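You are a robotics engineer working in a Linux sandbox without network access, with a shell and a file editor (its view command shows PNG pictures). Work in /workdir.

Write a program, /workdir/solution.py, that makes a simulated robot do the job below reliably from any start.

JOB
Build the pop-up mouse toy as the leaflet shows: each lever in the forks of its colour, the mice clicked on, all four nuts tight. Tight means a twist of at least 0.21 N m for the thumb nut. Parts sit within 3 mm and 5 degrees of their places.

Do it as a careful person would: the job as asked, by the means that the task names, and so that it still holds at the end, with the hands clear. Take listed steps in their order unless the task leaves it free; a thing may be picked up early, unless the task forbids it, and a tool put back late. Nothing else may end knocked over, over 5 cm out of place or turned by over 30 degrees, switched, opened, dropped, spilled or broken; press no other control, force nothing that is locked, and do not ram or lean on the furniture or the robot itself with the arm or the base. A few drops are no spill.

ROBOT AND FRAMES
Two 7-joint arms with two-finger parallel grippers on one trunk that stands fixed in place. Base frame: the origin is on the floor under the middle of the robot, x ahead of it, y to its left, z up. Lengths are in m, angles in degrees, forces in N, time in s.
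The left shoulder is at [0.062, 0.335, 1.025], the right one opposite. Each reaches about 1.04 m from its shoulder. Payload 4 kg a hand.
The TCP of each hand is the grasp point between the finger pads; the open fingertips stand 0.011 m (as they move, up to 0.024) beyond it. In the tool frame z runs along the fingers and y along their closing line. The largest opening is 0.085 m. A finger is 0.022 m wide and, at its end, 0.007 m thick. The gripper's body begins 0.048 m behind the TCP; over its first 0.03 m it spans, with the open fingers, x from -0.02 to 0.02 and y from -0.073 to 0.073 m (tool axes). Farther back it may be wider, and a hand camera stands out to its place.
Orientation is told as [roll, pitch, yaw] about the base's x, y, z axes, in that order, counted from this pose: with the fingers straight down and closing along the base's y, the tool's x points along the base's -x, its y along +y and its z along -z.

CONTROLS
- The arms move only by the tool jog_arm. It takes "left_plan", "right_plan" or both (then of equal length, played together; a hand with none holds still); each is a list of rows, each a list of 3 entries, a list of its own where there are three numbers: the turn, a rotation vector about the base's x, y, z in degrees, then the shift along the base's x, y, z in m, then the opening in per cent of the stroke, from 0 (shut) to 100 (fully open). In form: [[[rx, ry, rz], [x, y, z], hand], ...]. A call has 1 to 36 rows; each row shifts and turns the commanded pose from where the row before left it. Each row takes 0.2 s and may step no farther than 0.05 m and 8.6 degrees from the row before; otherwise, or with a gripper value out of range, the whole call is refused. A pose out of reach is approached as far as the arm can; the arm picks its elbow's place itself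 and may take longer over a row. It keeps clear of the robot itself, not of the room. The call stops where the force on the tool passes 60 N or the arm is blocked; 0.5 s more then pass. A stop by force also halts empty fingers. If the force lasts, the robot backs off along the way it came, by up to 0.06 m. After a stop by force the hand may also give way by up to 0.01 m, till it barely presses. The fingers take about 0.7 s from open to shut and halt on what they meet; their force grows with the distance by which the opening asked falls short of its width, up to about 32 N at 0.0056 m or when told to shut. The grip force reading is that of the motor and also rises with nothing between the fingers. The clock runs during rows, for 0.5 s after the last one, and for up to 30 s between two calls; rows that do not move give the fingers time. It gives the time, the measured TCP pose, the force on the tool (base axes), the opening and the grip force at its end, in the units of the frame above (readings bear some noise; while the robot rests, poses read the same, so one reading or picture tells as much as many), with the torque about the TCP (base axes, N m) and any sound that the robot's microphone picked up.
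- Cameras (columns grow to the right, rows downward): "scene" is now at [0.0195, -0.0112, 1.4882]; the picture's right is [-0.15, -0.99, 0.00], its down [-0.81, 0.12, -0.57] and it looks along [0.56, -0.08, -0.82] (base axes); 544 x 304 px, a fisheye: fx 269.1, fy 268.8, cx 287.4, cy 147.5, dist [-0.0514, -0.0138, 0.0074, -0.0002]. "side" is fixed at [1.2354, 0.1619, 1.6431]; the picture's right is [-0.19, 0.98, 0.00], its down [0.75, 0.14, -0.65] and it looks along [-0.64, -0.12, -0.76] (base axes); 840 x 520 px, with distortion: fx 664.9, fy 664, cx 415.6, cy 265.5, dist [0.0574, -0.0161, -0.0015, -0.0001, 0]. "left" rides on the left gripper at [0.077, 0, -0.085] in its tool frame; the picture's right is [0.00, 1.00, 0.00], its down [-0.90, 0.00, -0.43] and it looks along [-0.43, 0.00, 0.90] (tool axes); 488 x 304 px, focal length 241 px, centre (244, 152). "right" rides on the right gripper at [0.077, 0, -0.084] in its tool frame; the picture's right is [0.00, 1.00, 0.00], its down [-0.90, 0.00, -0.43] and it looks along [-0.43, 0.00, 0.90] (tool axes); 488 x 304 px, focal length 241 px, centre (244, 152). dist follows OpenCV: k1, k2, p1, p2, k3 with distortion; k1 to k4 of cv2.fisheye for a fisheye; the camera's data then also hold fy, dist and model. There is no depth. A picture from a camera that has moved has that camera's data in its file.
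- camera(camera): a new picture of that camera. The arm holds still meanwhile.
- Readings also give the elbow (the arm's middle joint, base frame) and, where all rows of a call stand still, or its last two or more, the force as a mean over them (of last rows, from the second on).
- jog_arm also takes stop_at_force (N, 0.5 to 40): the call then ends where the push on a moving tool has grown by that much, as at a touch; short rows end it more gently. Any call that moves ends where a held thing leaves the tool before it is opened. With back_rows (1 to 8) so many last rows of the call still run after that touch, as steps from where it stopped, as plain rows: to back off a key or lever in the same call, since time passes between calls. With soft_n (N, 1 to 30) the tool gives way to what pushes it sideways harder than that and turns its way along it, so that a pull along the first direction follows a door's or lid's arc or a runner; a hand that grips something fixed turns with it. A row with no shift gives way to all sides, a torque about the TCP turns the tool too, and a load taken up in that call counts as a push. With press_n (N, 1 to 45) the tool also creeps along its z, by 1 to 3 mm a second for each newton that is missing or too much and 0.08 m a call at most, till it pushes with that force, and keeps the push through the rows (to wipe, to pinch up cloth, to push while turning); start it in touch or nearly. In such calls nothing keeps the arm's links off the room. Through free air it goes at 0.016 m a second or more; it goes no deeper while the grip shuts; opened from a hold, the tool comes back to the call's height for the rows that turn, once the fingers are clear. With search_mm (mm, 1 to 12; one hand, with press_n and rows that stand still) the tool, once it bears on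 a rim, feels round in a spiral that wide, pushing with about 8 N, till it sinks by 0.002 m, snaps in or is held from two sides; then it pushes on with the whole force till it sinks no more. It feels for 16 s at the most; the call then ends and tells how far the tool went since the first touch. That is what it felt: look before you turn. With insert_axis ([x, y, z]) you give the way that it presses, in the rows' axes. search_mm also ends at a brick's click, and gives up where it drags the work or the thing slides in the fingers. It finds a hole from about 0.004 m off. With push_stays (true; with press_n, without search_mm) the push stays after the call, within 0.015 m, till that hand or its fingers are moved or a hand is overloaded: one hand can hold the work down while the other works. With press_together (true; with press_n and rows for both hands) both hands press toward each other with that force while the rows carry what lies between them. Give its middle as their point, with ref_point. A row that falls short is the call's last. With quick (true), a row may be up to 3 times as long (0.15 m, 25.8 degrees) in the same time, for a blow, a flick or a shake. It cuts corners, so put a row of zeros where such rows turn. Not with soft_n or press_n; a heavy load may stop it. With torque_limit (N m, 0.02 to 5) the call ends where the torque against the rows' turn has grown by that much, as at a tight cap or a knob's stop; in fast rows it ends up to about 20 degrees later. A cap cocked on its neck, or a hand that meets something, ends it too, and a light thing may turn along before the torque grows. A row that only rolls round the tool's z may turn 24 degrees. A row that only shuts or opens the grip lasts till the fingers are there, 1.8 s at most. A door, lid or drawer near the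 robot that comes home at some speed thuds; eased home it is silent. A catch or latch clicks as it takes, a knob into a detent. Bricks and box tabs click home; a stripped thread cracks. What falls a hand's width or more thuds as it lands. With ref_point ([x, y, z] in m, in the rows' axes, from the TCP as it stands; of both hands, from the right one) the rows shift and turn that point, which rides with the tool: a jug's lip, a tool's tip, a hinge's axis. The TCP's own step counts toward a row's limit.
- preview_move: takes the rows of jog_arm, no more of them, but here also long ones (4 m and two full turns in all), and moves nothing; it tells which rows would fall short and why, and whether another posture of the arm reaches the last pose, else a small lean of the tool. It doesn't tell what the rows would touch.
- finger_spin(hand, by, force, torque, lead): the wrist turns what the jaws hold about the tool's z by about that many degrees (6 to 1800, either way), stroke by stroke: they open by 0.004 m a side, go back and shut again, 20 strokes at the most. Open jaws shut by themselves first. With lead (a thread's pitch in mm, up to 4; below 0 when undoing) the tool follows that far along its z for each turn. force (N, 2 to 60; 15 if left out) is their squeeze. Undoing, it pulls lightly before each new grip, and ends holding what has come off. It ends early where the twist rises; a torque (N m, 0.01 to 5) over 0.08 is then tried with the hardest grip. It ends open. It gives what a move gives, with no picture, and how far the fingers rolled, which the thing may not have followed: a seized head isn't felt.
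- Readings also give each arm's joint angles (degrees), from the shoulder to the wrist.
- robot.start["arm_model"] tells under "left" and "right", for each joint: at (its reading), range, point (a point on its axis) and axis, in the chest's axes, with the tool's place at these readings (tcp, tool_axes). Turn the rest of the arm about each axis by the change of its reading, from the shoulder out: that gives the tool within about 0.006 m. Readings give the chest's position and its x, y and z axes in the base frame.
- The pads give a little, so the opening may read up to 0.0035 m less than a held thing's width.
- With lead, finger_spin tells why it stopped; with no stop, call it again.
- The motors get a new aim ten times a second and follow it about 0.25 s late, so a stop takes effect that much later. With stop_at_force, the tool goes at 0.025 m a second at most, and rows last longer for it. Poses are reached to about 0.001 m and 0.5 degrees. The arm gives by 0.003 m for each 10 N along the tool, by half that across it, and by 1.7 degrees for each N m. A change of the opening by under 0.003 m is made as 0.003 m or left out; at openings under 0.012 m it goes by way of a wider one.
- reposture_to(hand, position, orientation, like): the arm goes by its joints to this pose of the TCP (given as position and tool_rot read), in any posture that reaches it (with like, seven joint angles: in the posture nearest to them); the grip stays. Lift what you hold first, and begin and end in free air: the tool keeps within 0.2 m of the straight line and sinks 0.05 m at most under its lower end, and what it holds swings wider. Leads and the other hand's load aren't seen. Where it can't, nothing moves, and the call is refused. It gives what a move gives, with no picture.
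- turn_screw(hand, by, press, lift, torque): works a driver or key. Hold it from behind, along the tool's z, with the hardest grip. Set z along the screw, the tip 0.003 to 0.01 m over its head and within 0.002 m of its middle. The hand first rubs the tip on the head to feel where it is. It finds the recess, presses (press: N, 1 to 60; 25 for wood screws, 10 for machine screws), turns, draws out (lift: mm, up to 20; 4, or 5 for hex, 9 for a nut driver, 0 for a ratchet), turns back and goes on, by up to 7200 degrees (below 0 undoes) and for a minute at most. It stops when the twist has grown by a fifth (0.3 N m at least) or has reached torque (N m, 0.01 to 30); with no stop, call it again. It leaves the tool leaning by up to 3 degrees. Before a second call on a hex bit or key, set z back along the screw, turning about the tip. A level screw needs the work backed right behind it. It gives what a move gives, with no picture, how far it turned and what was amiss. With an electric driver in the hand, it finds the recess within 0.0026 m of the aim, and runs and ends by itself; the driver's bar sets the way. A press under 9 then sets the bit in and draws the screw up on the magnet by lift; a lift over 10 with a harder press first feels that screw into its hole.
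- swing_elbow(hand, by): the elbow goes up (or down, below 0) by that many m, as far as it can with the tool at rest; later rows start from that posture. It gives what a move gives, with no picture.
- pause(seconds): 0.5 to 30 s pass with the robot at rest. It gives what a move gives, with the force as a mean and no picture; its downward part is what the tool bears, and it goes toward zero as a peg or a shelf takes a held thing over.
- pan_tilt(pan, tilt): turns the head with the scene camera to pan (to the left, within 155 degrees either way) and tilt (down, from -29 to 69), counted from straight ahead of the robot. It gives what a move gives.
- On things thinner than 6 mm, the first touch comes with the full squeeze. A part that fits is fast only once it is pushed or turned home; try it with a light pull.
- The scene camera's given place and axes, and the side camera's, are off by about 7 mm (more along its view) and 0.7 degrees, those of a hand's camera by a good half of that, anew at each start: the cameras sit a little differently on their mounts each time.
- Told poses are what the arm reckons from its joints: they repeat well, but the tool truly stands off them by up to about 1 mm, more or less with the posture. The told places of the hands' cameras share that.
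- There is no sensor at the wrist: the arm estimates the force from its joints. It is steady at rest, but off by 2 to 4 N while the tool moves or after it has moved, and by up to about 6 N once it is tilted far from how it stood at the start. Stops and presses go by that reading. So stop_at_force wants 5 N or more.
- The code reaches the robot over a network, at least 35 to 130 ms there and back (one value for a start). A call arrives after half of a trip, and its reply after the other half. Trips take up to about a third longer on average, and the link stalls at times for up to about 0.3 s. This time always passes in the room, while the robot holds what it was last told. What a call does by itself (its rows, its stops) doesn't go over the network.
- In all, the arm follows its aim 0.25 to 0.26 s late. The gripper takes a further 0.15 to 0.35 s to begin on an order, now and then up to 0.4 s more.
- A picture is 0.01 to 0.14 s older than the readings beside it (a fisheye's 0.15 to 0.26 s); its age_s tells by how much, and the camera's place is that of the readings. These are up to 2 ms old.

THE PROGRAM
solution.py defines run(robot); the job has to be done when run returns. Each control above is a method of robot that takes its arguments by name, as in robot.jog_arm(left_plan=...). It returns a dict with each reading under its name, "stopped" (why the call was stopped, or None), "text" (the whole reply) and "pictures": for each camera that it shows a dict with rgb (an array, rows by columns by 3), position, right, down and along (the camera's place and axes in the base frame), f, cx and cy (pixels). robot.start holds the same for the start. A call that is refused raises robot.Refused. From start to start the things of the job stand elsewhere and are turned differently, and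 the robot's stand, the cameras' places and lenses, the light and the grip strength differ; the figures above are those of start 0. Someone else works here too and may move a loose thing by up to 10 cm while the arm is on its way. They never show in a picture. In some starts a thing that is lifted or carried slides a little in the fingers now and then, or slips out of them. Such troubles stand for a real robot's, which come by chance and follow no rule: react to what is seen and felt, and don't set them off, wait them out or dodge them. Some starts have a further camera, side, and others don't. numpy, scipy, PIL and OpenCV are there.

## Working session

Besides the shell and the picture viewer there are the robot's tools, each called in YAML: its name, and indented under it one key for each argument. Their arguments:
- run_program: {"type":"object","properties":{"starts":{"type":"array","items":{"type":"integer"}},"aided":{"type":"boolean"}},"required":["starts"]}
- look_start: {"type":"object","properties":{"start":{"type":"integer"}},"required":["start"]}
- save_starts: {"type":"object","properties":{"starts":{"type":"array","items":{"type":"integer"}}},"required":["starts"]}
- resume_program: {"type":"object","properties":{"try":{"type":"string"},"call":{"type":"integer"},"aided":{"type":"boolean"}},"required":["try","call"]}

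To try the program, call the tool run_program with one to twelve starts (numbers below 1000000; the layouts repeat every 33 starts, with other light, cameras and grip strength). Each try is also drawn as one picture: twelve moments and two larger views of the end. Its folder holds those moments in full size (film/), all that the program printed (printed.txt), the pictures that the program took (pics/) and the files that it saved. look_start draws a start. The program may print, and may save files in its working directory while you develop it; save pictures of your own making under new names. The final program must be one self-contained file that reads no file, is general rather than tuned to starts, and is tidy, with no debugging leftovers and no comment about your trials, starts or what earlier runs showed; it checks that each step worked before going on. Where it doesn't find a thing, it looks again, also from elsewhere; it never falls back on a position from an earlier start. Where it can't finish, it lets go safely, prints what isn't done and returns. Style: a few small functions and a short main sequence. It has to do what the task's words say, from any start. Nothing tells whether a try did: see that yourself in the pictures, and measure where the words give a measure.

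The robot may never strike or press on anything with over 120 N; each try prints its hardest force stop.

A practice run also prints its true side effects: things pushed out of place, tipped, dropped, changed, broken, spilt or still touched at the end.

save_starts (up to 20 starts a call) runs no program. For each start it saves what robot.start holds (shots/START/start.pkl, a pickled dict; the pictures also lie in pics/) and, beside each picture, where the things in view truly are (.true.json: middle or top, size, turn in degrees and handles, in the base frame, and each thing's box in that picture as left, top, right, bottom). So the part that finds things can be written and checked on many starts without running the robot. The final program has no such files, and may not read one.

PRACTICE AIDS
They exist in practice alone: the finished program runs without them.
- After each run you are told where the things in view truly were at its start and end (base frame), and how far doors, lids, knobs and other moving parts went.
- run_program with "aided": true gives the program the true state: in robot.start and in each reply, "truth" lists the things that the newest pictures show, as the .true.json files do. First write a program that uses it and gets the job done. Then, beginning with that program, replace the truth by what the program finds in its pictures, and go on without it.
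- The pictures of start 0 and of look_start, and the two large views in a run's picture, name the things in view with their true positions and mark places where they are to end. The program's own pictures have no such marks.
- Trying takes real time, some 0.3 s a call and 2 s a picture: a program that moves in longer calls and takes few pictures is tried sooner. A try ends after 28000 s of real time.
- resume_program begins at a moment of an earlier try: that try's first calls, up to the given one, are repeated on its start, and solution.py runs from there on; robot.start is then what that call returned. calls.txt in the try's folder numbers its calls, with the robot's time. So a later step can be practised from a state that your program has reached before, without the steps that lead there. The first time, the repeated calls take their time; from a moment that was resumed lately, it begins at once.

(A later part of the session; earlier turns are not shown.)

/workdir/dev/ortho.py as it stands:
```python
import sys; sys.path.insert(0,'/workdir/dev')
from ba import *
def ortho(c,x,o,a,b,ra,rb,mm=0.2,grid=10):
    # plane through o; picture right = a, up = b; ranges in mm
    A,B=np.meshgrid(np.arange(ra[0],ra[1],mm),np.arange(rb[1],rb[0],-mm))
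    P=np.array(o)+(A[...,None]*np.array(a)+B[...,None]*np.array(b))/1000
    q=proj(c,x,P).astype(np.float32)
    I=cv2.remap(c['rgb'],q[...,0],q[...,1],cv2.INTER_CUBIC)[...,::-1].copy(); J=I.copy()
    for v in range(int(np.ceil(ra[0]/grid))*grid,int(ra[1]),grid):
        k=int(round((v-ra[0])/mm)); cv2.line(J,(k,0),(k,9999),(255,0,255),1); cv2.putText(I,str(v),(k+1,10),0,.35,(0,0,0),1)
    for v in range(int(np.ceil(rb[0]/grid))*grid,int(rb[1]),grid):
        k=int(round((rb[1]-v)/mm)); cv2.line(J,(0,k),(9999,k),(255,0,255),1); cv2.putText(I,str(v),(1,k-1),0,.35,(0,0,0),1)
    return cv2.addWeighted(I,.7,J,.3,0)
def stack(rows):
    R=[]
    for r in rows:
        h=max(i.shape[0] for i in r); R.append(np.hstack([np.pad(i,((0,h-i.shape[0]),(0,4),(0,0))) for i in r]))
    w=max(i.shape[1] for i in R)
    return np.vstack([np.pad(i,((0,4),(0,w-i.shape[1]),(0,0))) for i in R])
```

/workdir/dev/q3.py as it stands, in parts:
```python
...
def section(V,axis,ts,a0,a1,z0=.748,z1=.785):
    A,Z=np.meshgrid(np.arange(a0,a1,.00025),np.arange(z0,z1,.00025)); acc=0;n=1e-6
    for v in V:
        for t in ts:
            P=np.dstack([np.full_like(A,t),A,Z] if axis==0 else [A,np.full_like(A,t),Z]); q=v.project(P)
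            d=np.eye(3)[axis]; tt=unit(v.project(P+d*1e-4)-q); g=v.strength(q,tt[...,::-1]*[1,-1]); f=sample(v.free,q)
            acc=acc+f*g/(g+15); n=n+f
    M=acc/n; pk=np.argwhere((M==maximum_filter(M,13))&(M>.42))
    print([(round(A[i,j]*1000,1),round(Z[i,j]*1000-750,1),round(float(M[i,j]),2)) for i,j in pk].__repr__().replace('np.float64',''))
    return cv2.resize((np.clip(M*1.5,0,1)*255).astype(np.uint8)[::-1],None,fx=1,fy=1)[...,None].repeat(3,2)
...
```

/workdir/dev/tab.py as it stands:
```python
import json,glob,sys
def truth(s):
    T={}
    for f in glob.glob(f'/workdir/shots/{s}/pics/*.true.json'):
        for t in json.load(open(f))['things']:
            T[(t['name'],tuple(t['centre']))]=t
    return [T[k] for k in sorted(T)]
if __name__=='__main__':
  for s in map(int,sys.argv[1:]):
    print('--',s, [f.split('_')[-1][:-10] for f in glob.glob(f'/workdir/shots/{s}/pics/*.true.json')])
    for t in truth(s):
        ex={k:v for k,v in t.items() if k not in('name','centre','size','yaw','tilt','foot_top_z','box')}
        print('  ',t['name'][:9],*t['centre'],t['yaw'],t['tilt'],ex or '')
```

```bash
cd /workdir && grep -v '^over\|^    settle' runs/017_start134/log.txt | sed -n '/== mouse on the red lever (state at call 114/,/== survey/p;/== mouse on the red lever (state at call 166/,/== survey/p;/== mouse on the green lever (state at call 344/,/== survey/p;/== mouse on the green lever (state at call 449/,/== survey/p;/== mouse on the green lever (state at call 500/,/== survey/p' | sed 's/ M\[[^]]*\]//; s/jog_ar //' | cut -c1-260
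```

```text
== mouse on the red lever (state at call 114, t228)
- approach
plan 1.2s mouse left w22 pick [415.7 158.3 781.9 -161.1 38.1 -76.5] lean 42 put [455.6 -159.3 780.5 180.0 -40.0 15.0] lean 40 final True
  #115 t234 l 16  p[415.4 158.6 831.6] r[-19.0 -38.3 103.7] F[-1.7 0.5 1.8] g84.8 q[29 52 -35 99 55 84 -9]  
see_part mouse [418.5 180.8 763.4 -103.1 14.2 176.0] d[-1.0 -0.0 -6.2][-3.1 2.1 0.9] err[0.3 -2.5 0.4] yaw-132.0 tilt 102.7/103
plan 2.5s mouse left w22 pick [418.4 174.1 781.0 180.0 0.0 -90.7] lean 0 put [452.6 502.3 787.3 180.0 0.0 59.3] lean 0 final False
  #117 t240 l 10  p[418.0 173.9 831.3] r[0.1 -0.2 89.2] F[0.5 0.6 1.6] g84.8 q[-13 42 -55 113 46 50 23]  
see_part mouse [418.2 181.0 766.3 -104.7 12.5 176.4] d[-0.2 0.2 2.8][1.6 1.6 0.7] err[0.1 -2.2 2.9] yaw-131.6 tilt 104.3/103
plan 1.0s mouse left w22 pick [414.7 158.3 778.7 -161.1 38.1 -75.8] lean 42 put [455.6 -159.3 780.5 180.0 -40.0 15.0] lean 40 final True
  #119 t244 l 10  p[414.8 158.0 828.3] r[-18.9 -37.9 104.2] F[-0.7 0.9 2.3] g84.8 q[29 52 -35 99 54 83 -9]  
see_part mouse [418.3 182.1 762.7 -103.6 14.5 175.9] d[0.1 1.1 -3.6][-1.2 -2.0 -0.8] err[0.2 -1.2 -0.4] yaw-132.1 tilt 103.2/103
plan 3.2s mouse left w22 pick [418.3 175.4 780.2 -180.0 0.0 -90.6] lean 0 put [452.6 502.3 787.3 180.0 0.0 59.4] lean 0 final False
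  #121 t251 l 10  p[417.9 175.1 830.1] r[-0.3 0.2 89.3] F[0.2 -0.1 3.1] g84.8 q[-13 41 -54 114 45 48 24]  
see_part mouse [418.0 180.9 766.6 -106.0 11.4 176.9] d[-0.4 -1.3 3.9][2.5 3.0 1.6] err[0.0 -2.3 2.9] yaw-131.1 tilt 105.6/103
plan 2.1s mouse left w22 pick [414.7 158.2 778.8 -161.1 38.1 -75.3] lean 42 put [455.6 -159.3 780.5 180.0 -40.0 15.0] lean 40 final True
!! approach: Mishap no steady view of the mouse
!! build: Mishap no steady view of the mouse
- clear_hands
  #123 t255 l 3  p[417.9 175.3 830.2] r[-0.3 0.1 89.3] F[0.1 0.1 3.1] g84.8 q[-13 41 -54 114 46 48 24]  
  #124 t256 l 1  p[418.3 175.7 872.2] r[-0.4 0.2 89.4] F[0.5 0.5 0.5] g84.8 q[-16 37 -58 111 40 54 28]  
  #125 t259 repost l   p[399.6 560.2 1000.7] r[0.1 0.0 -155.1] F[0.7 -2.2 0.9] g84.8 q[-39 17 -6 96 2 68 8]  
  #126 t260 r 3  p[400.1 -559.8 1000.0] r[-0.2 -0.1 155.0] F[-0.2 -0.5 0.3] g85.2 q[-47 18 -17 95 5 68 4]  
  #127 t261 r 1  p[400.1 -559.8 1000.0] r[-0.2 -0.1 155.0] F[-0.3 -0.5 0.4] g85.2 q[-47 18 -17 95 5 68 4]  
  #128 t264 repost r   p[400.2 -559.7 1000.0] r[0.0 -0.1 155.0] F[-0.4 0.0 2.4] g85.2 q[-5 19 40 97 -12 69 22]  
== survey
== mouse on the red lever (state at call 166, t314)
- approach
plan 1.5s mouse left w22 pick [414.3 160.1 779.2 -163.1 28.6 -80.5] lean 33 put [620.0 453.2 778.9 180.0 -50.0 105.0] lean 50 final True
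  #167 t349 l 19  p[413.6 160.4 828.9] r[-16.8 -28.6 99.8] F[-0.2 1.1 2.6] g84.8 q[-96 -57 -115 107 -23 50 69]  
see_part mouse [418.4 181.3 763.5 -103.2 14.6 176.2] d[-0.4 0.3 0.2][6.3 -2.2 0.6] err[0.2 -2.0 0.5] yaw-131.8 tilt 102.8/103
plan 4.7s mouse left w22 pick [418.3 174.6 781.1 -180.0 0.0 -90.4] lean 0 put [454.3 500.7 787.3 180.0 0.0 29.6] lean 0 final False
- grip
  #169 t357 l 8  p[418.8 174.5 829.0] r[-0.1 0.0 89.6] F[0.8 -0.6 0.6] g36.4 q[-128 -36 -134 114 -37 46 106]  
  #170 t358 l 2  p[418.2 175.1 805.6] r[0.0 0.0 89.5] F[0.3 1.1 0.9] g36.4 q[-130 -39 -136 115 -40 42 109]  
  #171 t360 l 8 {'stop_at_force': 7} p[418.6 174.7 780.9] r[-0.1 0.0 89.6] F[0.2 -0.4 1.4] g36.4 q[-132 -42 -139 116 -44 39 112]  
  #172 t362 l 3  p[418.6 174.6 781.0] r[-0.1 0.0 89.6] F[0.2 -0.3 1.3] g21.2 q[-132 -42 -139 116 -44 39 112]  
- set_down
  #173 t367 l 22  p[454.2 500.6 816.3] r[0.2 0.1 -150.6] F[0.5 -0.7 1.5] g21.2 q[-165 -54 -110 107 -58 64 48]  
  #174 t370 l 12 {'stop_at_force': 6} p[454.7 500.7 786.2] r[0.2 0.1 -150.6] F[0.0 0.2 3.4] g21.2 q[-167 -56 -114 108 -61 61 50]  
- let_go
  #175 t371 l 3  p[454.7 500.6 786.2] r[-0.3 0.1 -150.1] F[-0.6 0.9 2.4] g36.0 q[-166 -56 -113 108 -61 61 49]  
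  #176 t372 l 4  p[454.1 501.0 821.6] r[-0.3 0.1 -150.1] F[0.7 -0.4 0.0] g36.0 q[-165 -53 -110 106 -56 64 47]  
- approach
plan 1.0s mouse left w22 pick [469.5 509.4 780.3 180.0 50.0 29.6] lean 50 put [479.0 -223.3 781.6 180.0 -30.0 -60.0] lean 30 final True
  #177 t376 l 12  p[462.9 505.2 879.1] r[-0.2 -27.3 -150.5] F[1.2 -0.1 1.1] g85.2 q[-175 -75 -88 71 -58 117 44]  left hand out of reach, approached as far as the arm can: row 6 (row 6: joint 1, 6 at its end (1 is at the shoulder); short by 0.002 m and 3.0 degr
!! approach: Mishap the left arm fell short
!! build: Mishap the left arm fell short
- clear_hands
  #178 t377 l 3  p[462.8 505.1 878.9] r[-0.2 -27.4 -150.4] F[1.3 -0.1 1.3] g85.2 q[-175 -75 -88 71 -58 117 44]  
  #179 t378 l 1  p[462.8 505.1 879.0] r[-0.2 -27.4 -150.4] F[1.2 -0.1 1.2] g85.2 q[-175 -75 -88 71 -58 117 44]  
  #180 t384 repost l   p[399.9 560.2 1000.0] r[0.0 0.3 -155.0] F[0.3 1.0 0.3] g85.2 q[-40 17 -8 96 2 68 7]  
  #181 t386 r 3  p[400.4 -560.0 999.7] r[0.1 0.0 155.4] F[-0.2 -0.5 1.8] g85.2 q[-69 24 -50 94 19 71 -9]  
  #182 t386 r 1  p[400.4 -560.0 999.7] r[0.1 0.0 155.4] F[-0.2 -0.5 1.8] g85.2 q[-69 24 -50 94 19 71 -9]  
  #183 t391 repost r   p[400.0 -559.7 999.5] r[0.3 -0.1 155.1] F[0.3 0.7 1.0] g85.2 q[-4 19 40 97 -12 69 22]  
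== survey
== mouse on the green lever (state at call 344, t690)
- approach
plan 1.4s mouse left w22 pick [454.0 499.9 784.2 180.0 0.0 29.1] lean 0 put [464.6 490.3 787.3 180.0 0.0 59.1] lean 0 final False
  #345 t722 l 7  p[454.0 500.0 834.0] r[-0.2 -0.1 -151.1] F[1.5 2.8 1.0] g85.2 q[-46 37 -33 106 28 45 -31]  
see_part mouse [448.9 498.0 771.4 -105.0 14.2 -63.1] d[1.0 1.4 6.6][107.0 69.1 -18.1] err[1.3 0.7 3.0] yaw-132.1 tilt 104.6/103
plan 0.9s mouse left w22 pick [469.7 510.3 781.6 180.0 50.0 30.6] lean 50 put [479.0 -223.3 781.6 180.0 -30.0 -60.0] lean 30 final True
  #347 t726 l 11  p[469.4 509.6 831.6] r[-0.2 -48.1 -149.1] F[0.9 0.6 1.3] g85.2 q[-31 70 -15 46 6 112 -11]  
see_part mouse [447.2 497.8 767.5 -103.8 15.4 -64.0] d[-1.7 -0.1 -3.9][1.6 -0.6 -1.2] err[-0.3 0.4 -0.7] yaw-133.0 tilt 103.3/103
plan 1.2s mouse left w22 pick [468.2 509.9 777.9 180.0 50.0 29.8] lean 50 put [479.0 -223.3 781.6 180.0 -30.0 -60.0] lean 30 final True
- grip
  #349 t730 l 4  p[468.2 509.8 831.3] r[-0.1 -48.5 -150.2] F[1.9 -0.2 2.0] g36.4 q[-31 70 -15 46 7 113 -11]  
  #350 t731 l 2  p[467.6 509.3 802.1] r[-0.1 -49.1 -150.2] F[1.4 -0.6 1.3] g36.4 q[-31 73 -14 45 7 111 -10]  
  #351 t734 l 8 {'stop_at_force': 7} p[468.3 509.5 778.0] r[-0.1 -49.5 -150.1] F[1.4 0.7 2.7] g36.4 q[-30 76 -14 44 7 110 -10]  
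  #352 t735 l 3  p[468.4 510.1 778.7] r[0.0 -49.6 -150.2] F[1.5 -0.4 6.5] g21.2 q[-30 76 -14 44 7 110 -10]  
- set_down
  #353 t736 l 25  p[469.0 510.3 871.0] r[-0.1 -49.2 -150.1] F[2.5 -1.1 -0.4] g21.2 q[-29 68 -10 44 3 118 -9]  left hand out of reach, approached as far as the arm can: row 3 (row 3: joint 6 at its end (1 is at the shoulder); short by 0.015 m and 1.0 degrees)
!! set_down: Mishap the left arm fell short
!! build: Mishap the left arm fell short
- clear_hands
- set_down
  #354 t737 l 5  p[470.5 511.4 878.2] r[0.7 -48.2 -150.7] F[1.2 -1.7 1.1] g21.2 q[-30 67 -11 44 3 117 -8]  left hand out of reach, approached as far as the arm can: row 1 (row 1: joint 6 at its end (1 is at the shoulder); short by 0.005 m and 1.0 degrees)
!! set_down: Mishap the left arm fell short
  #355 t739 l 3  p[470.6 511.5 878.4] r[0.7 -48.2 -150.7] F[1.2 -2.0 0.9] g27.2 q[-30 67 -11 44 3 117 -8]  heard: thud
  #356 t740 l 1  p[469.7 510.7 882.1] r[0.8 -48.1 -150.8] F[2.0 -1.3 2.0] g27.2 q[-28 66 -6 45 0 117 -6]  
  #357 t743 repost l   p[399.8 560.5 1000.4] r[0.1 0.1 -154.9] F[2.0 1.1 0.9] g27.2 q[-40 17 -7 96 2 68 7]  
  #358 t744 r 3  p[400.3 -560.2 999.6] r[-0.1 -0.1 155.1] F[-1.2 1.3 0.8] g85.2 q[-41 17 -9 95 3 68 7]  
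  #359 t745 r 1  p[400.3 -560.2 999.6] r[-0.1 -0.1 155.1] F[-1.2 1.3 0.8] g85.2 q[-41 17 -9 95 3 68 7]  
  #360 t748 repost r   p[399.9 -560.0 999.9] r[0.1 -0.1 155.1] F[-1.1 -0.7 1.1] g85.2 q[-5 19 39 97 -12 69 22]  
== survey
== mouse on the green lever (state at call 449, t910)
- approach
plan 2.3s mouse left w22 pick [390.8 478.3 774.1 180.0 40.0 -51.0] lean 40 put [456.9 -162.4 780.5 180.0 -40.0 30.0] lean 40 final True
  #450 t944 l 16  p[390.7 477.9 823.6] r[0.1 -40.0 128.9] F[-0.2 -3.0 3.0] g85.2 q[-151 -54 -130 104 -3 55 66]  
see_part mouse [377.4 499.2 760.3 -91.2 0.0 -143.4] d[1.0 3.1 1.3][77.8 -100.6 -4.4] err[-0.5 1.2 -1.0] yaw105.6 tilt 91.2/90
plan 1.5s mouse left w22 pick [391.1 480.7 775.4 180.0 40.0 -53.4] lean 40 put [456.9 -162.4 780.5 180.0 -40.0 30.0] lean 40 final True
- grip
  #452 t948 l 4  p[391.4 480.5 823.8] r[0.1 -40.0 126.6] F[0.6 -0.7 3.0] g32.0 q[-151 -54 -130 105 -2 54 68]  
  #453 t949 l 2  p[390.7 481.1 800.6] r[0.2 -40.0 126.6] F[0.4 -1.6 0.4] g32.0 q[-152 -56 -132 105 -3 51 66]  
  #454 t951 l 8 {'stop_at_force': 7} p[390.8 481.3 775.6] r[-0.4 -40.0 127.0] F[-1.5 -0.2 1.3] g32.0 q[-153 -59 -134 105 -5 48 66]  
  #455 t953 l 3  p[391.4 480.3 775.7] r[-0.5 -40.0 127.0] F[-1.6 -0.4 1.3] g22.0 q[-152 -59 -134 105 -5 48 66]  
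- set_down
  #456 t957 l 23  p[441.4 -7.5 891.2] r[-20.6 23.7 -174.4] F[-0.8 0.9 0.8] g0.0 q[-89 -62 -106 83 -30 68 -34] STOP row 16 (left hand): the held thing left the tool heard: thud
!! set_down: Mishap stopped in row 16 (left hand): the held thing left the tool; the commanded pose is now the measured one
!! build: Mishap stopped in row 16 (left hand): the held thing left the tool; the commanded pose is now the measured one
- clear_hands
  #457 t958 l 3  p[441.3 -7.4 891.3] r[-20.5 23.6 -174.4] F[-0.7 0.5 1.2] g6.0 q[-89 -62 -106 83 -30 68 -33]  
  #458 t959 l 1  p[441.3 -7.4 891.2] r[-20.5 23.6 -174.4] F[-0.6 0.5 1.1] g6.0 q[-89 -62 -106 83 -30 68 -33]  
  #459 t965 repost l   p[400.4 560.3 1000.2] r[0.1 -0.1 -155.2] F[-1.4 -0.2 2.3] g6.0 q[-40 17 -8 95 2 68 7]  
  #460 t966 r 3  p[400.0 -560.0 999.8] r[-0.2 0.1 155.1] F[-1.4 -1.2 1.8] g85.2 q[-74 27 -58 94 23 72 -14]  
  #461 t967 r 1  p[400.0 -560.0 999.9] r[-0.2 0.1 155.1] F[-1.3 -1.1 1.8] g85.2 q[-74 27 -58 94 23 72 -14]  
  #462 t972 repost r   p[400.2 -559.7 1000.0] r[0.3 0.1 155.2] F[0.3 -1.4 0.4] g85.2 q[-5 18 39 97 -12 69 22]  
== survey
== mouse on the green lever (state at call 500, t1023)
- approach
plan 1.6s mouse left w22 pick [397.5 195.1 777.8 180.0 40.0 -110.1] lean 40 put [456.9 -162.4 780.5 180.0 -40.0 30.0] lean 40 final True
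  #501 t1058 l 22  p[397.4 195.2 827.3] r[0.0 -40.0 70.1] F[-2.1 -1.2 0.5] g84.8 q[-100 -52 -129 111 -0 45 73]  
see_part mouse [404.0 215.3 768.0 150.2 -48.7 -71.2] d[-0.9 0.0 0.3][-37.5 -111.9 -76.6] err[-0.5 -2.3 0.2] yaw-157.2 tilt 125.0/127
plan 1.6s mouse left w22 pick [397.3 195.3 777.6 180.0 40.0 -108.5] lean 40 put [456.9 -162.4 780.5 180.0 -40.0 30.0] lean 40 final True
- grip
  #503 t1062 l 4  p[397.6 195.3 827.8] r[-0.1 -39.9 71.7] F[-1.6 -1.9 0.1] g36.4 q[-100 -52 -129 110 -1 46 72]  
  #504 t1063 l 2  p[397.6 195.4 802.5] r[0.0 -40.0 71.7] F[-1.4 -0.5 1.9] g36.4 q[-102 -55 -130 110 -2 44 72]  
  #505 t1066 l 8 {'stop_at_force': 7} p[397.3 195.3 777.8] r[0.0 -40.0 71.2] F[0.5 0.8 0.0] g36.4 q[-102 -58 -132 110 -4 41 71]  
  #506 t1067 l 3  p[397.3 195.3 777.9] r[0.0 -40.0 71.2] F[0.5 0.8 0.0] g21.6 q[-102 -58 -132 110 -4 41 71]  
- set_down
  #507 t1073 l 28  p[456.6 -162.1 815.6] r[0.2 39.8 -149.7] F[0.7 1.1 1.8] g21.6 q[-87 -84 -95 60 -45 72 -70]  
  #508 t1076 l 12 {'stop_at_force': 6} p[456.6 -163.0 787.0] r[0.2 39.9 -149.8] F[0.8 1.8 3.4] g21.6 q[-87 -86 -96 60 -46 71 -71]  
- let_go
  #509 t1078 l 3  p[456.6 -163.0 785.8] r[0.2 39.9 -149.7] F[1.0 0.5 0.7] g36.0 q[-87 -86 -96 60 -46 71 -71]  
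  #510 t1079 l 4  p[450.2 -166.5 818.1] r[0.2 39.9 -149.7] F[-0.7 -1.0 1.1] g36.0 q[-86 -84 -95 60 -45 73 -70]  
- approach
plan 0.8s mouse left w22 pick [468.0 -156.0 781.6 180.0 0.0 0.0] lean 0 put [594.2 122.6 827.4 179.7 -0.4 -33.3] lean 1 final True
  #511 t1083 l 11  p[467.8 -155.6 831.1] r[0.0 0.1 179.8] F[1.4 0.4 2.0] g84.8 q[-110 -66 -117 57 -55 82 -21]  
see_part mouse [484.1 -135.8 766.8 -96.4 -39.2 172.7] d[16.1 20.2 11.7][50.9 -91.9 73.4] err[-5.6 -3.1 0.6] yaw-51.3 tilt 95.0/127
plan 3.5s mouse right w22 pick [479.6 -158.2 781.2 180.0 -40.0 78.7] lean 40 put [500.9 401.6 780.5 -180.0 40.0 -150.0] lean 40 final False
  #513 t1092 l 22  p[399.8 560.1 1000.1] r[0.1 -0.1 -155.3] F[-0.7 -0.7 1.2] g84.8 q[-170 -33 -104 94 -32 79 45]  
  #514 t1097 r 18  p[479.8 -158.5 841.4] r[-0.2 39.9 -101.7] F[-0.4 1.5 4.5] g85.2 q[-157 -43 -137 118 -79 71 150]  
see_part mouse [479.4 -137.9 767.5 98.7 54.5 40.7] d[-4.7 -2.1 0.8][31.3 -158.8 -4.7] err[-0.0 -3.2 1.4] yaw176.7 tilt 95.0/127
plan 5.1s mouse right w22 pick [481.4 -140.8 785.9 180.0 10.0 123.6] lean 10 put [468.6 -162.0 786.7 180.0 10.0 -86.4] lean 10 final False
  #516 t1106 r 12  p[481.4 -141.8 836.2] r[0.2 -10.0 -56.2] F[0.3 -0.7 1.6] g85.2 q[-117 -47 -122 101 -38 52 131]  
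see_part mouse [479.6 -154.8 767.8 107.8 -51.4 117.5] d[0.2 -16.9 0.3][111.7 -10.1 52.1] err[2.6 0.1 0.2] yaw-106.5 tilt 101.0/127
plan 5.7s mouse left w22 pick [484.7 -150.2 785.7 180.0 0.0 41.6] lean 0 put [423.6 248.9 782.3 180.0 0.0 -48.4] lean 0 final False
  #518 t1118 r 23  p[400.1 -559.9 999.8] r[-0.1 0.1 155.1] F[-1.1 0.1 -1.3] g85.2 q[-167 -44 -88 94 -44 88 56]  
  #519 t1123 l 22  p[485.5 -150.9 835.4] r[0.0 0.2 -138.6] F[2.3 -0.6 1.5] g84.8 q[-111 -70 -108 54 -64 88 -60]  
see_part mouse [476.9 -152.2 770.2 140.5 -60.2 74.1] d[-2.7 2.5 2.4][6.6 19.0 -15.9] err[0.8 0.2 -0.0] yaw-149.9 tilt 112.6/127
plan 3.9s mouse right w22 pick [482.3 -149.1 786.1 180.0 0.0 30.6] lean 0 put [468.1 -158.6 787.3 180.0 0.0 90.6] lean 0 final False
!! approach: Mishap no steady view of the mouse
!! build: Mishap no steady view of the mouse
- clear_hands
  #521 t1130 l 3  p[485.3 -150.9 835.6] r[0.0 0.2 -138.6] F[2.3 -0.7 1.6] g84.8 q[-111 -70 -108 54 -64 88 -60]  
  #522 t1130 l 1  p[485.1 -150.2 871.1] r[0.0 0.2 -138.5] F[0.7 0.4 -0.3] g84.8 q[-111 -68 -107 52 -62 91 -62]  
  #523 t1137 repost l   p[399.7 559.1 999.9] r[0.0 0.2 -154.8] F[1.5 -0.9 0.1] g84.8 q[-39 17 -6 96 2 68 7]  
  #524 t1138 r 3  p[400.2 -559.9 999.9] r[-0.1 0.1 155.1] F[-0.6 -0.1 0.8] g85.2 q[-167 -44 -88 94 -44 88 56]  
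  #525 t1139 r 1  p[400.2 -559.9 999.9] r[-0.1 0.1 155.1] F[-0.7 0.0 0.7] g85.2 q[-167 -44 -88 94 -44 88 56]  
  #526 t1147 repost r   p[399.8 -560.1 1000.2] r[-0.2 -0.1 155.3] F[0.2 -0.9 -0.3] g85.2 q[-5 19 40 97 -13 69 23]  
== survey
```

```bash
cd /workdir && grep -c 'left the tool' runs/01[1-7]*/log.txt; grep -v '^    settle' runs/017_start132/log.txt | sed -n '/== front right nut (state at call 701/,$p' | sed 's/ M\[[^]]*\]//; s/jog_ar //; s/ q\[[^]]*\]//; s/np.float64//' | awk '!/^  #/ || /finger|STOP/' | grep -v '^- \|!! build\|!! approach' | cut -c1-250 | head -40; echo; grep -v '^    settle' runs/017_start134/log.txt | sed -n '/== rear right nut (state at call 872/,$p' | sed 's/ M\[[^]]*\]//; s/jog_ar //; s/ q\[[^]]*\]//; s/np.float64//' | awk '!/^  #/ || /finger|STOP/' | grep -v '^- \|!! build\|!! approach' | cut -c1-230 | head -70
```

```text
runs/011_start100/log.txt:0
runs/011_start101/log.txt:0
runs/011_start104/log.txt:0
runs/012_start104/log.txt:0
runs/013_start104/log.txt:0
runs/014_start101/log.txt:0
runs/015_start101/log.txt:0
runs/016_start132/log.txt:3
runs/016_start133/log.txt:1
runs/016_start134/log.txt:3
runs/016_start135/log.txt:1
runs/016_start136/log.txt:6
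runs/016_start137/log.txt:0
runs/017_start132/log.txt:3
runs/017_start134/log.txt:6
runs/017_start137/log.txt:0
== front right nut (state at call 701, t1960)
plan 2.2s nut right w29 pick [545.3 -372.0 782.2 -178.7 -1.7 12.4] lean 2 put [646.2 -102.7 855.0 179.8 0.0 19.0] lean 0 final True
see_part nut [547.7 -371.0 762.6 -0.0 -0.0 -0.6] d[1.9 0.5 0.0][-1.7 1.3 1.9] err[-166.3 -272.0 -72.4] yaw-172.6 tilt 0.0/0
plan 1.4s nut right w29 pick [547.7 -370.9 782.2 180.0 -0.0 14.4] lean 0 put [646.2 -102.7 855.0 179.8 0.0 19.0] lean 0 final True
see_held [646.8 -102.8 866.2 0.2 -0.8 3.8] d[0.1 0.0 -1.1][0.2 -0.6 -0.2] score 0.66 err[-67.2 -3.8 31.2] yaw-168.2 tilt 0.8/0
see_base [658.3 -0.9 750.5 -0.4 0.2 1.7] d[1.3 -2.9 0.9][-0.2 0.2 -2.3] err[1.4 -1.6 0.5] yaw-2.3 tilt 0.5/0
  #712 t1990 r 15 {'stop_at_force': 6} p[644.1 -104.1 862.3] r[0.5 -0.7 -163.1] F[0.2 0.5 -2.6] g28.0 STOP row 14 (right hand) touch 
over nut [0.2 0.4 4.8]
  #713 t2054 finger r  {'by': 1800, 'lead': (1.25), 'torque': 0.3} p[643.4 -104.0 859.1] r[-0.2 1.1 26.5] F[0.8 -0.7 -2.3] g42.0  fingers rolled: 890.0 | strokes: 6
over nut [-0.5 0.5 1.6]
  #714 t2114 finger r  {'by': 1800, 'lead': (1.25), 'torque': 0.3} p[643.8 -104.6 855.3] r[-0.2 1.3 26.1] F[-0.9 -0.8 -1.5] g42.0  fingers rolled: 720.0 | strokes: 5
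over nut [-0.1 -0.1 -2.2]
  #715 t2180 finger r  {'by': 1800, 'lead': (1.25), 'torque': 0.3} p[642.5 -105.1 854.8] r[0.3 -0.8 -176.1] F[-0.8 0.5 -2.8] g42.0 STOP the twist at the wrist rose to the torque asked for fingers rolled: 553.0 | strokes: 6 | stopped: the twist at the
!! see_base: Mishap the base has moved
!! inspect: Mishap the base has moved
== survey
survey 44s leaflet 0.66 [863.9 46.5 750.2 0.2 0.2 2.5]; lever tray 0.84 [660.0 314.9 748.3 -0.1 -0.1 0.1]; spacer tray 0.80 [656.5 -296.8 748.0 -0.4 0.6 0.2]; base 0.00 [654.2 -0.6 748.2 -0.0 0.4 2.9]; red lever 0.74 [608.0 65.2 782.5 -0.0 0.4 2.8]; 
== make_room (state at call 763, t2249)
misfit front right nut [-1.4 -0.4 -2.7 0.2 0.0 -13.0] across 1.5 up -2.7 turn 0.2 fast True err[-68.5 -3.9 -3.8] yaw178.9 tilt 0.4/0
== front right nut (state at call 763, t2249)
misfit front right nut [-1.4 -0.4 -2.7 0.2 0.0 -13.0] across 1.5 up -2.7 turn 0.2 fast True err[-68.5 -3.9 -3.8] yaw178.9 tilt 0.4/0
!! plan: Mishap no way to grip the nut
== survey
survey 31s leaflet 0.68 [865.1 41.6 750.4 0.5 0.1 2.6]; lever tray 0.83 [660.3 315.0 748.2 -0.1 -0.1 0.1]; spacer tray 0.79 [656.0 -297.3 749.2 -0.5 0.6 0.2]; base 0.00 [650.4 -1.9 747.2 -0.3 0.7 2.8]; red lever 0.74 [604.5 64.2 781.4 -0.3 0.7 2.8]; 
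== make_room (state at call 807, t2343)
misfit front right nut [-1.4 -0.4 -2.7 0.2 0.0 -13.0] across 1.5 up -2.7 turn 0.2 fast True err[-72.0 -4.7 -4.3] yaw178.8 tilt 0.7/0
== front right nut (state at call 807, t2343)
misfit front right nut [-1.4 -0.4 -2.7 0.2 0.0 -13.0] across 1.5 up -2.7 turn 0.2 fast True err[-72.0 -4.7 -4.3] yaw178.8 tilt 0.7/0
!! plan: Mishap no way to grip the nut
== survey
survey 30s leaflet 0.62 [863.8 40.9 750.8 0.6 0.0 2.5]; lever tray 0.84 [660.2 315.0 748.6 -0.1 -0.1 0.1]; spacer tray 0.79 [656.8 -297.1 748.6 -0.3 0.1 0.1]; base 0.00 [653.8 -1.3 746.9 -0.2 0.4 2.9]; red lever 0.74 [607.5 64.6 781.0 -0.2 0.4 2.9]; 
== make_room (state at call 851, t2441)
misfit front right nut [-1.4 -0.4 -2.7 0.2 0.0 -13.0] across 1.5 up -2.7 turn 0.2 fast True err[-68.7 -4.3 -4.7] yaw178.9 tilt 0.4/0
== front right nut (state at call 851, t2441)
misfit front right nut [-1.4 -0.4 -2.7 0.2 0.0 -13.0] across 1.5 up -2.7 turn 0.2 fast True err[-68.7 -4.3 -4.7] yaw178.9 tilt 0.4/0
!! plan: Mishap no way to grip the nut
== survey
survey 27s leaflet 0.64 [863.6 74.5 750.1 -0.4 -0.2 2.2]; lever tray 0.84 [660.1 315.1 748.4 -0.1 -0.2 0.1]; spacer tray 0.82 [656.4 -296.9 747.8 -0.8 0.5 0.1]; base 0.00 [654.1 -1.0 746.9 -0.4 0.3 3.1]; red lever 0.74 [607.6 64.9 780.6 -0.4 0.3 3.1]
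== make_room (state at call 895, t2526)
misfit front right nut [-1.4 -0.4 -2.7 0.2 0.0 -13.0] across 1.5 up -2.7 turn 0.2 fast True err[-68.2 -3.7 -4.5] yaw179.1 tilt 0.4/0

== rear right nut (state at call 872, t2028)
plan 1.4s nut left w29 pick [431.8 -206.1 782.9 174.7 1.0 -96.1] lean 5 put [613.2 -5.6 855.5 -179.9 -0.2 -19.0] lean 0 final True
!! see_part: Mishap the nut is not where it was
== survey
!! survey: Mishap the base or a tray is not to be seen
== survey
survey 48s leaflet 0.68 [918.4 186.1 748.4 0.8 0.1 1.1]; lever tray 0.83 [560.7 410.0 748.3 -0.5 -0.1 0.9]; spacer tray 0.81 [559.6 -192.6 748.6 0.9 0.0 -0.2]; base 0.00 [570.9 101.4 750.3 -0.4 -0.3 -3.9]; red lever 0.74 [532.5 17
== make_room (state at call 962, t2194)
== rear right nut (state at call 962, t2194)
plan 1.2s nut right w29 pick [506.3 -264.5 783.1 177.9 -1.5 -25.7] lean 3 put [613.2 -5.0 856.4 179.5 0.1 41.1] lean 0 final True
see_part nut [504.7 -266.1 760.7 2.4 4.1 34.0] d[-1.7 -0.7 -2.8][2.3 5.2 -0.5] err[-1.3 0.9 -1.3] yaw-88.0 tilt 4.7/0
plan 0.9s nut right w29 pick [506.3 -266.0 780.2 -179.9 4.7 3.9] lean 5 put [613.2 -5.0 856.4 179.5 0.1 41.1] lean 0 final True
see_held [612.8 -5.4 868.0 -1.7 -2.1 71.2] d[-0.2 0.0 0.2][1.8 -2.0 -0.0] score 0.67 err[-1.2 -0.4 -2.0] yaw-87.8 tilt 2.7/4
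see_base [570.7 103.9 749.7 0.4 0.1 -4.6] d[-0.1 2.5 -0.7][0.8 0.3 -0.7] err[0.8 1.5 -0.3] yaw-0.6 tilt 0.4/0
  #972 t2244 r 15 {'stop_at_force': 6} p[612.9 -4.0 863.9] r[-0.2 -2.4 -139.2] F[-0.2 -2.4 1.3] g28.8 STOP row 9 (right hand) touch 
over nut [-0.4 -0.0 10.2]
  #973 t2306 finger r  {'by': 1800, 'lead': (1.25), 'torque': 0.3} p[612.4 -5.7 860.7] r[1.7 2.2 60.1] F[-0.5 -2.1 0.1] g42.8  fingers rolled: 880.0 | strokes: 6
over nut [-0.9 -1.7 7.0]
  #974 t2366 finger r  {'by': 1800, 'lead': (1.25), 'torque': 0.3} p[611.6 -6.5 859.6] r[1.6 2.7 40.0] F[-0.5 -0.6 0.9] g43.2  fingers rolled: 740.0 | strokes: 5
over nut [-1.7 -2.5 5.9]
  #975 t2432 finger r  {'by': 1800, 'lead': (1.25), 'torque': 0.3} p[610.7 -7.7 858.4] r[2.7 -1.3 119.6] F[1.1 -1.5 0.3] g42.4 STOP the twist at the wrist rose to the torque asked for fingers rolled: 682.0 | strokes: 6 | stopped: 
see_base [572.1 100.5 750.1 0.1 -0.3 -5.7] d[3.5 0.3 0.4][-0.4 -0.3 -1.1] err[3.8 0.4 0.1] yaw-0.7 tilt 0.3/0
misfit rear right nut [-0.4 -0.4 0.6 -2.6 -0.7 34.2] across 0.6 up 0.6 turn 2.7 fast True err[1.6 -0.4 1.3] yaw44.5 tilt 2.9/0
see_mounted rear right nut [-0.8 0.0 0.0 -0.0 -0.0 34.5] err[1.3 0.1 0.7] yaw44.8 tilt 0.3/0
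inspect rear right nut True
== front left nut (state at call 979, t2437)
plan 1.3s nut left w29 pick [388.4 -265.1 776.0 -177.8 -0.1 1.3] lean 2 put [564.0 205.7 855.2 -179.9 -0.3 -5.7] lean 0 final True
see_part nut [387.8 -267.5 757.6 -0.0 -0.0 14.7] d[-0.6 -3.2 1.2][-2.2 0.1 -1.6] err[-221.2 -259.5 -77.4] yaw30.7 tilt 0.0/0
plan 2.0s nut left w29 pick [387.8 -267.5 777.2 180.0 -0.0 -0.3] lean 0 put [564.0 205.7 855.2 -179.9 -0.3 -5.7] lean 0 final True
see_held [564.9 206.1 867.5 -1.0 -2.2 9.4] d[0.3 0.4 -0.2][-0.5 -1.9 -0.2] score 0.67 err[-62.1 7.1 32.5] yaw40.4 tilt 2.5/0
see_base [569.0 99.4 753.6 0.1 0.2 -4.8] d[-3.1 -1.1 3.5][0.1 0.5 0.9] err[1.1 -0.7 3.6] yaw0.2 tilt 0.2/0
  #990 t2470 l 15 {'stop_at_force': 6} p[560.5 202.9 867.0] r[-0.4 -2.1 175.2] F[-0.9 0.9 2.0] g28.8 STOP row 12 (left hand) touch 
over nut [-0.0 -0.7 7.8]
  #991 t2492 finger l  {'by': 1800, 'lead': (1.25), 'torque': 0.3} p[561.8 204.0 864.0] r[-0.7 -1.5 -164.9] F[0.5 0.4 2.0] g0.0 STOP the grip shut on nothing fingers rolled: 160.0 | strokes: 2 | stopped: the grip shut on nothing
see_base [569.8 99.6 750.7 -0.1 -0.1 -4.7] d[-0.5 -0.8 -2.8][-0.3 -0.3 0.1] err[1.8 -0.3 0.7] yaw0.3 tilt 0.1/0
!! inspect: Mishap the front left nut is not to be seen in its place
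== survey
!! survey: Mishap the base or a tray is not to be seen
== survey
survey 67s leaflet 0.57 [787.8 169.2 753.0 -0.3 -0.1 0.4]; lever tray 0.84 [560.8 410.2 748.2 -0.8 -0.1 0.9]; spacer tray 0.81 [559.9 -192.9 748.1 0.8 0.0 -0.2]; base 0.00 [568.8 99.0 749.7 -0.3 -0.3 -4.8]; red lever 0.74 [531.6 1
== make_room (state at call 1083, t2656)
!! plan: Mishap no way to move the nut
!! make_room: Mishap no way to move the nut
== survey
survey 37s leaflet 0.60 [789.2 168.1 750.9 -0.1 -0.4 0.1]; lever tray 0.83 [560.7 410.2 749.0 -0.7 -0.2 0.9]; spacer tray 0.78 [560.1 -192.5 748.2 1.1 0.1 -0.2]; base 0.00 [568.8 99.4 750.3 -0.6 -0.1 -4.8]; red lever 0.74 [531.7 1
== make_room (state at call 1127, t2745)
plan 8.0s nut left w29 pick [522.3 219.7 789.5 178.4 30.8 116.3] lean 31 put [483.3 328.0 785.2 180.0 30.0 -0.0] lean 30 final True
see_part nut [526.9 211.0 768.4 -3.0 2.4 73.0] d[-1.1 1.5 1.3][-4.4 0.8 45.9] err[-100.1 12.0 -66.6] yaw104.0 tilt 3.8/0
plan 6.5s nut left w29 pick [520.8 222.2 790.2 179.5 33.8 117.8] lean 34 put [522.9 446.9 785.2 180.0 30.0 15.0] lean 30 final True
!! grip: Mishap the fingers missed the nut
!! make_room: Mishap the fingers missed the nut
== survey
survey 77s leaflet 0.71 [916.6 187.4 748.5 -0.4 0.2 -0.2]; lever tray 0.83 [560.8 410.0 748.2 -0.7 -0.2 0.9]; spacer tray 0.81 [560.5 -193.5 749.2 0.8 -0.1 -0.3]; base 0.00 [568.8 96.5 750.3 -0.3 -0.4 -4.4]; red lever 0.74 [531.0 
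== make_room (state at call 1177, t2859)
!! plan: Mishap no way to move the nut
!! make_room: Mishap no way to move the nut
== survey
!! survey: Mishap the base or a tray is not to be seen
== survey
survey 72s leaflet 0.61 [788.1 138.6 752.9 -0.7 0.6 0.3]; lever tray 0.83 [560.7 410.3 748.5 -0.6 -0.1 0.9]; spacer tray 0.80 [560.0 -192.7 748.2 0.8 0.1 -0.1]; base 0.00 [568.5 96.3 749.8 -0.4 -0.4 -4.5]; red lever 0.74 [530.9 16
== make_room (state at call 1265, t3054)
!! plan: Mishap no way to move the nut
!! make_room: Mishap no way to move the nut
== survey
survey 64s leaflet 0.56 [789.2 138.1 751.3 -0.5 0.1 0.2]; lever tray 0.83 [560.9 410.1 749.1 -0.6 -0.1 0.9]; spacer tray 0.79 [560.1 -192.6 748.3 1.0 0.1 -0.2]; base 0.00 [568.5 97.0 750.5 -0.6 0.0 -4.5]; red lever 0.74 [531.2 168
== make_room (state at call 1309, t3143)
!! plan: Mishap no way to move the nut
!! make_room: Mishap no way to move the nut
END t3189 calls 1315 pics 411 cpu 1720
```

```bash
cd /workdir && cat dev/rec.py dev/r2.py dev/r4.py dev/lib.py; ls runs/017_start134 runs/017_start134/pics | head -20
```

```text
from lib import *
import lib
KINDS={k.name:k for k in [BASE,*LEVERS,MOUSE,SPACER,BOARD,NUT,RACK,TRAY,LEAFLET]}
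SEAT={s.name:s for s in SEATS}
class R: start=pickle.load(open('/workdir/shots/0/start.pkl','rb'))
def rundir(r): return glob.glob(f'/workdir/runs/{r}')[0] if '_' in r else glob.glob(f'/workdir/runs/{int(r):03d}_*')[0]
def restore(st):
    b=Bench(R)
    for n,T,seat in st['things']:
        t=Thing(KINDS[n],T)
        if t.kind is LEAFLET: t.shape=LEAFLET_ROOM; b.leaflet.append(t)
        elif t.kind in(RACK,TRAY): b.trays.append(t)
        elif t.kind is BASE: b.base=t
        elif seat: b.seated[SEAT[seat]]=t
        else: b.loose.append(t)
    for a,(fix,gains,aim,opening,_) in zip(b.arms,st['arms']): a.fix,a.gains,a.aim,a.opening=fix,gains,aim,opening
    for t in b.seated.values(): t.fast=t.kind in(MOUSE,NUT)
    b.slide=st['slide']; b.clutter=cKDTree(np.zeros((1,3))); return b
class Run:
    def __init__(s,r):
        s.dir=rundir(r); s.rec,s.states=pickle.load(open(s.dir+'/rec.pkl','rb'))
        s.pics={e[1]:e for e in s.rec if e[0]=='pic'}; s.looks={e[1]:e for e in s.rec if e[0]=='look'}
    def picture(s,call):
        fs=sorted(glob.glob(f'{s.dir}/pics/*.png'),key=lambda f:int(os.path.basename(f).split('_')[0]))[-len(s.pics):]; f=fs[sorted(s.pics).index(call)]; return dict(s.pics[call][2],rgb=cv2.imread(f)[...,::-1].copy())
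    def look(s,call):
        _,_,side,tool,gap,snap,held,hold=s.looks[call]; b=restore(snap); arm=b.arms[side=='right']
        rot=Rotation.from_matrix((tool@pose(y=180))[:3,:3]).as_euler('xyz',degrees=True)
        arm.reading={f'{side}_position':tool[:3,3],f'{side}_tool_rot':rot,f'{side}_finger_gap':gap/1000}
        if held is not None: arm.held,arm.hold=b.things[held],hold
        return b,arm,arm.view(s.picture(call),tool)
    def truth(s,call): return s.pics[call][3] or []
def main():
    # rec.py out run call... : overlays of the things as believed before each look
    r=Run(sys.argv[2]); ims=[]
    for c in map(int,sys.argv[3:]):
        b,arm,v=r.look(c); z=float(os.environ.get('Z',1.3))
        I=cv2.resize(v.rgb[...,::-1].astype(np.uint8),None,fx=z,fy=z,interpolation=cv2.INTER_CUBIC)
        if not os.environ.get('RAW'):
          for t in b.things:
            if t.kind in(RACK,TRAY,LEAFLET): continue
            P,n=v.outline(t.shape,t.pose,b.screens(t,v)); q=v.project(P); way,w=v.nearest_edges(q,n,1.5) if len(q) else (np.zeros(0),np.zeros(0))
            for p,o in zip((q+.5)*z,(abs(way)<.8)&(w>.3)): cv2.circle(I,(int(p[0]),int(p[1])),0,(0,255,0) if o else (255,0,255),-1)
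        cv2.putText(I,str(c),(3,14),0,.5,(0,0,255),1); ims.append(I)
    n=int(os.environ.get('C',2))
    while len(ims)%n and len(ims)>1: ims.append(np.zeros_like(ims[0]))
    cv2.imwrite(sys.argv[1],np.vstack([np.hstack(ims[i:i+n]) for i in range(0,len(ims),n)]))
def sweep_views(r,end):
    """The 18 views of the survey that ended at or before call `end`."""
    calls=[c for c in sorted(r.pics) if c<=end and c not in r.looks][-18:]; V=[]
    vs=[e for e in r.rec if e[0]=='view']
    for c in calls:
        p=r.picture(c); e=[e for e in vs if e[1]>=c and np.allclose(e[7],p['position'])][0]
        V.append(View(p,e[5],e[6],e[3],round(e[4])))
    return V
def offline_survey(r,call,before=None):
    b=restore(r.states[before or call][0]); V=sweep_views(r,call)
    b.arms[0].sweep=lambda s:V; b.arms[1].sweep=lambda s:[]; b.use=lambda a:0
    b.survey(); return b,V
def alltruth(r,call):
    T={}
    for c in [c for c in sorted(r.pics) if c<=call][-18:]:
        for t in r.truth(c): T[t['name'],tuple(t['centre'])]=t
    return list(T.values())
def report(b,tr):
    o=[]
    for th in b.loose:
        t,d=tmatch(th.kind,th.middle,tr)
        o.append(f"{th.kind.name[:3]} {th.score:.2f}"+('?' if not t else (f" !{d*1000:.0f}mm" if d>.004 else '')+(f" !z{(th.middle[2]-t['centre'][2])*1000:.0f}" if abs(th.middle[2]-t['centre'][2])>.004 else '')+(f" !t{th.tilt:.0f}/{t['tilt']}" if abs(th.tilt-t['tilt'])>6 else f" t{th.tilt:.0f}"*int(th.tilt>10))))
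    return '; '.join(o)
if __name__=='__main__': main()
from rec import *
r=Run(sys.argv[1]); call=int(sys.argv[2]); t0=time.time(); b,V=offline_survey(r,call,int(sys.argv[3]) if len(sys.argv)>3 else None)
print(f'{time.time()-t0:.0f}s',report(b,alltruth(r,call)))
pickle.dump(([(t.kind.name,t.pose,t.score) for t in b.things],b.clutter.data),open(f'/workdir/dev/worldx.pkl','wb'))
for p in b.loose:
    if tumbled(p):
        print(six(p.pose),roll_of(p)); t0=time.time(); m=b.plan(p); print(m.arm.side,m.width,six(m.pick),six(m.put),six(m.target),time.time()-t0)
# dry run of the planner
from rec import *
import lib
def world(s):
    if '_' in s:
        r=Run(s); k=min(r.states); b=restore(r.states[k][0]); b.clutter=cKDTree(r.states[k][1] if len(r.states[k][1]) else np.zeros((1,3)))
    else:
        th,cl=pickle.load(open(f'/workdir/dev/world{s}.pkl','rb')); b=restore(dict(things=[(n,T,None) for n,T,_ in th],arms=[],slide=np.zeros(3))); b.clutter=cKDTree(cl)
    for a in b.arms: a.aim=a.home
    return b
def desc(T): return f"({T[0,3]:.2f},{T[1,3]:.2f} l{angle(T[:3,2],-UP):.0f})"
def f_approach(b,p,*w):
    t0=time.time(); m=b.plan(p,*w); ob=b.obstacles(p)
    rough=all(h.rough for h in p.kind.holds for a,_ in stances(p) if np.allclose(a@h.pose,m.pick,atol=1e-5))
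    c=b.clearance(m.pick,m.width and m.width+6,ob)*1000
    if not m.width: OUT.append(f"SHOVE {p.kind.name} {desc(m.pick)} by {((m.put-m.pick)[:3,3]*1000).round()} tip z{(moved(m.pick,mm(0,0,24))[2]-TABLE)*1000:.0f} c{c:.0f} [{time.time()-t0:.0f}s]")
    elif rough or c<3 or os.environ.get('V'): OUT.append(f"{p.kind.name[:3]}{'*'*rough}{desc(m.pick)}c{c:.0f}")
    N[0]+=1; return m
def f_nudge(b,a,p,m): p.pose=m.target
def f_down(b,arm,target,T):
    p=arm.held; real=T@inv(arm.hold); p.pose=target if tilt(target)<30 else p.kind.resting(real,np.r_[moved(real,p.shape.middle)[:2],b.floor(real[:3,3])]); arm.held=None
def f_draw(b):
    b.plan(b.base,[shifted(b.base.pose,b.slide)],direct=True); b.set_base(shifted(b.base.pose,b.slide)); OUT.append(f'DRAW{b.slide[0]:.3f}'); b.slide=np.zeros(3)
def f_inspect(b,arm,p,seat): p.pose=nearest(seat_poses(b,seat),LAST[0]); arm.held=None; return True
def f_line(b,arm,seat,target): LAST[0]=target
lib.approach,lib.nudge,lib.set_down,lib.draw_base,lib.inspect,lib.line_up=f_approach,f_nudge,f_down,f_draw,f_inspect,f_line
for n in('grip','lower','slide_home','click_home','screw_home'): setattr(lib,n,lambda *a:None)
LAST=[0]
for s in sys.argv[1:]:
    b=world(s); OUT=[]; N=[0]; t0=time.time()
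    try: lib.assemble(b)
    except Mishap as e: OUT.append('FAIL '+str(e))
    print(s,N[0],f'{time.time()-t0:.0f}s',' '.join(OUT),flush=True)
import sys,pickle,glob,time,json,os
sys.path.insert(0,'/workdir/dev')
for _f in sorted(glob.glob('/workdir/src/[a-z]_*.py')): exec(compile(open(_f).read(),_f,'exec'))
np.set_printoptions(suppress=True,linewidth=200,precision=2)
from tab import truth
from ortho import stack
SURV=[100,101,104,107,110,119,122,123,125,128,129,131]
def toolof(c): T=np.eye(4); T[:3,:3]=c['tR']; T[:3,3]=c['tp']; return T
def survey_views(s):
    S,st=pickle.load(open(f'/workdir/runs/008_start{s}/shots.pkl','rb')); V=[]; F={}
    for a in('left','right'):
        P=[c for c in S if c['arm']==a]; F[a]=calibrate(P,[toolof(c) for c in P])
        for c in P: v=View(c,camera_frame(c)@F[a][0],F[a][1],toolof(c),85); v.arm=a; V.append(v)
    return V,F
def six(T): return np.r_[T[:3,3]*1000,Rotation.from_matrix(T[:3,:3]).as_euler('xyz',degrees=True)]
def draw(view,items,z=3,pad=8,box_=None):
    qs=[];cs=[]
    for shape,T in items:
        P,n=view.outline(shape,T); q=view.project(P); way,w=view.nearest_edges(q,n,1.5); qs.append(q); cs.append((abs(way)<.8)&(w>.3))
    q=np.vstack(qs); ok=np.concatenate(cs)
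    if not len(q): return np.zeros((10,10,3),np.uint8)
    lo=np.maximum(q.min(0)-pad,0).astype(int); hi=(q.max(0)+pad).astype(int)
    if box_: lo,hi=np.array(box_[:2]),np.array(box_[2:])
    I=cv2.resize(view.rgb[lo[1]:hi[1],lo[0]:hi[0],::-1].astype(np.uint8),None,fx=z,fy=z,interpolation=cv2.INTER_CUBIC)
    for p,o in zip((q-lo+.5)*z,ok): cv2.circle(I,(int(p[0]),int(p[1])),1 if z>2 else 0,(0,255,0) if o else (255,0,255),-1)
    return I
def tname(kind): return {'base':'toy base','mouse':'mouse head','spacer':'wooden spacer','board':'cheese board','nut':'thumb nut'}.get(kind.name,kind.name.replace('lever','paddle lever') if kind in LEVERS else None)
def tmatch(kind,p,tr):
    c=[t for t in tr if t['name']==tname(kind)]
    if not c: return None,9
    t=min(c,key=lambda t:norm(np.array(t['centre'])[:2]-p[:2])); return t,norm(np.array(t['centre'])[:2]-p[:2])
def tilt(T): return angle(T[:3,2],UP)
runs/017_start134:
calls.txt
film
film.png
log.txt
pics
printed.txt
rec.pkl
solution.py

runs/017_start134/pics:
000_left.json
000_left.png
000_right.json
000_right.png
000_scene.json
000_scene.png
000_side.json
000_side.png
010_left.json
```

```bash
cd /workdir/dev && export OMP_NUM_THREADS=1 OPENBLAS_NUM_THREADS=1; python rec.py /tmp/a.png 017_start137 413 456 460 && python rec.py /tmp/b.png 017_start134 988 971 && python -c "
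import cv2,numpy as np
a=cv2.imread('/tmp/a.png');b=cv2.imread('/tmp/b.png');cv2.imwrite('/tmp/a.png',np.vstack([a,b]))"
```

```text
Traceback (most recent call last):
  File "/workdir/dev/rec.py", line 70, in <module>
    if __name__=='__main__': main()
                             ~~~~^^
  File "/workdir/dev/rec.py", line 36, in main
    b,arm,v=r.look(c); z=float(os.environ.get('Z',1.3))
            ~~~~~~^^^
  File "/workdir/dev/rec.py", line 26, in look
    _,_,side,tool,gap,snap,held,hold=s.looks[call]; b=restore(snap); arm=b.arms[side=='right']
                                     ~~~~~~~^^^^^^
KeyError: 460
```

```bash
cd /workdir/dev && export OMP_NUM_THREADS=1 OPENBLAS_NUM_THREADS=1; python rec.py /tmp/a.png 017_start137 413 456 463 437 && python rec.py /tmp/b.png 017_start134 988 970 && python -c "
import cv2,numpy as np
a=cv2.imread('/tmp/a.png');b=cv2.imread('/tmp/b.png');cv2.imwrite('/tmp/a.png',np.vstack([a,b]))"
```

```text
(no output)
```

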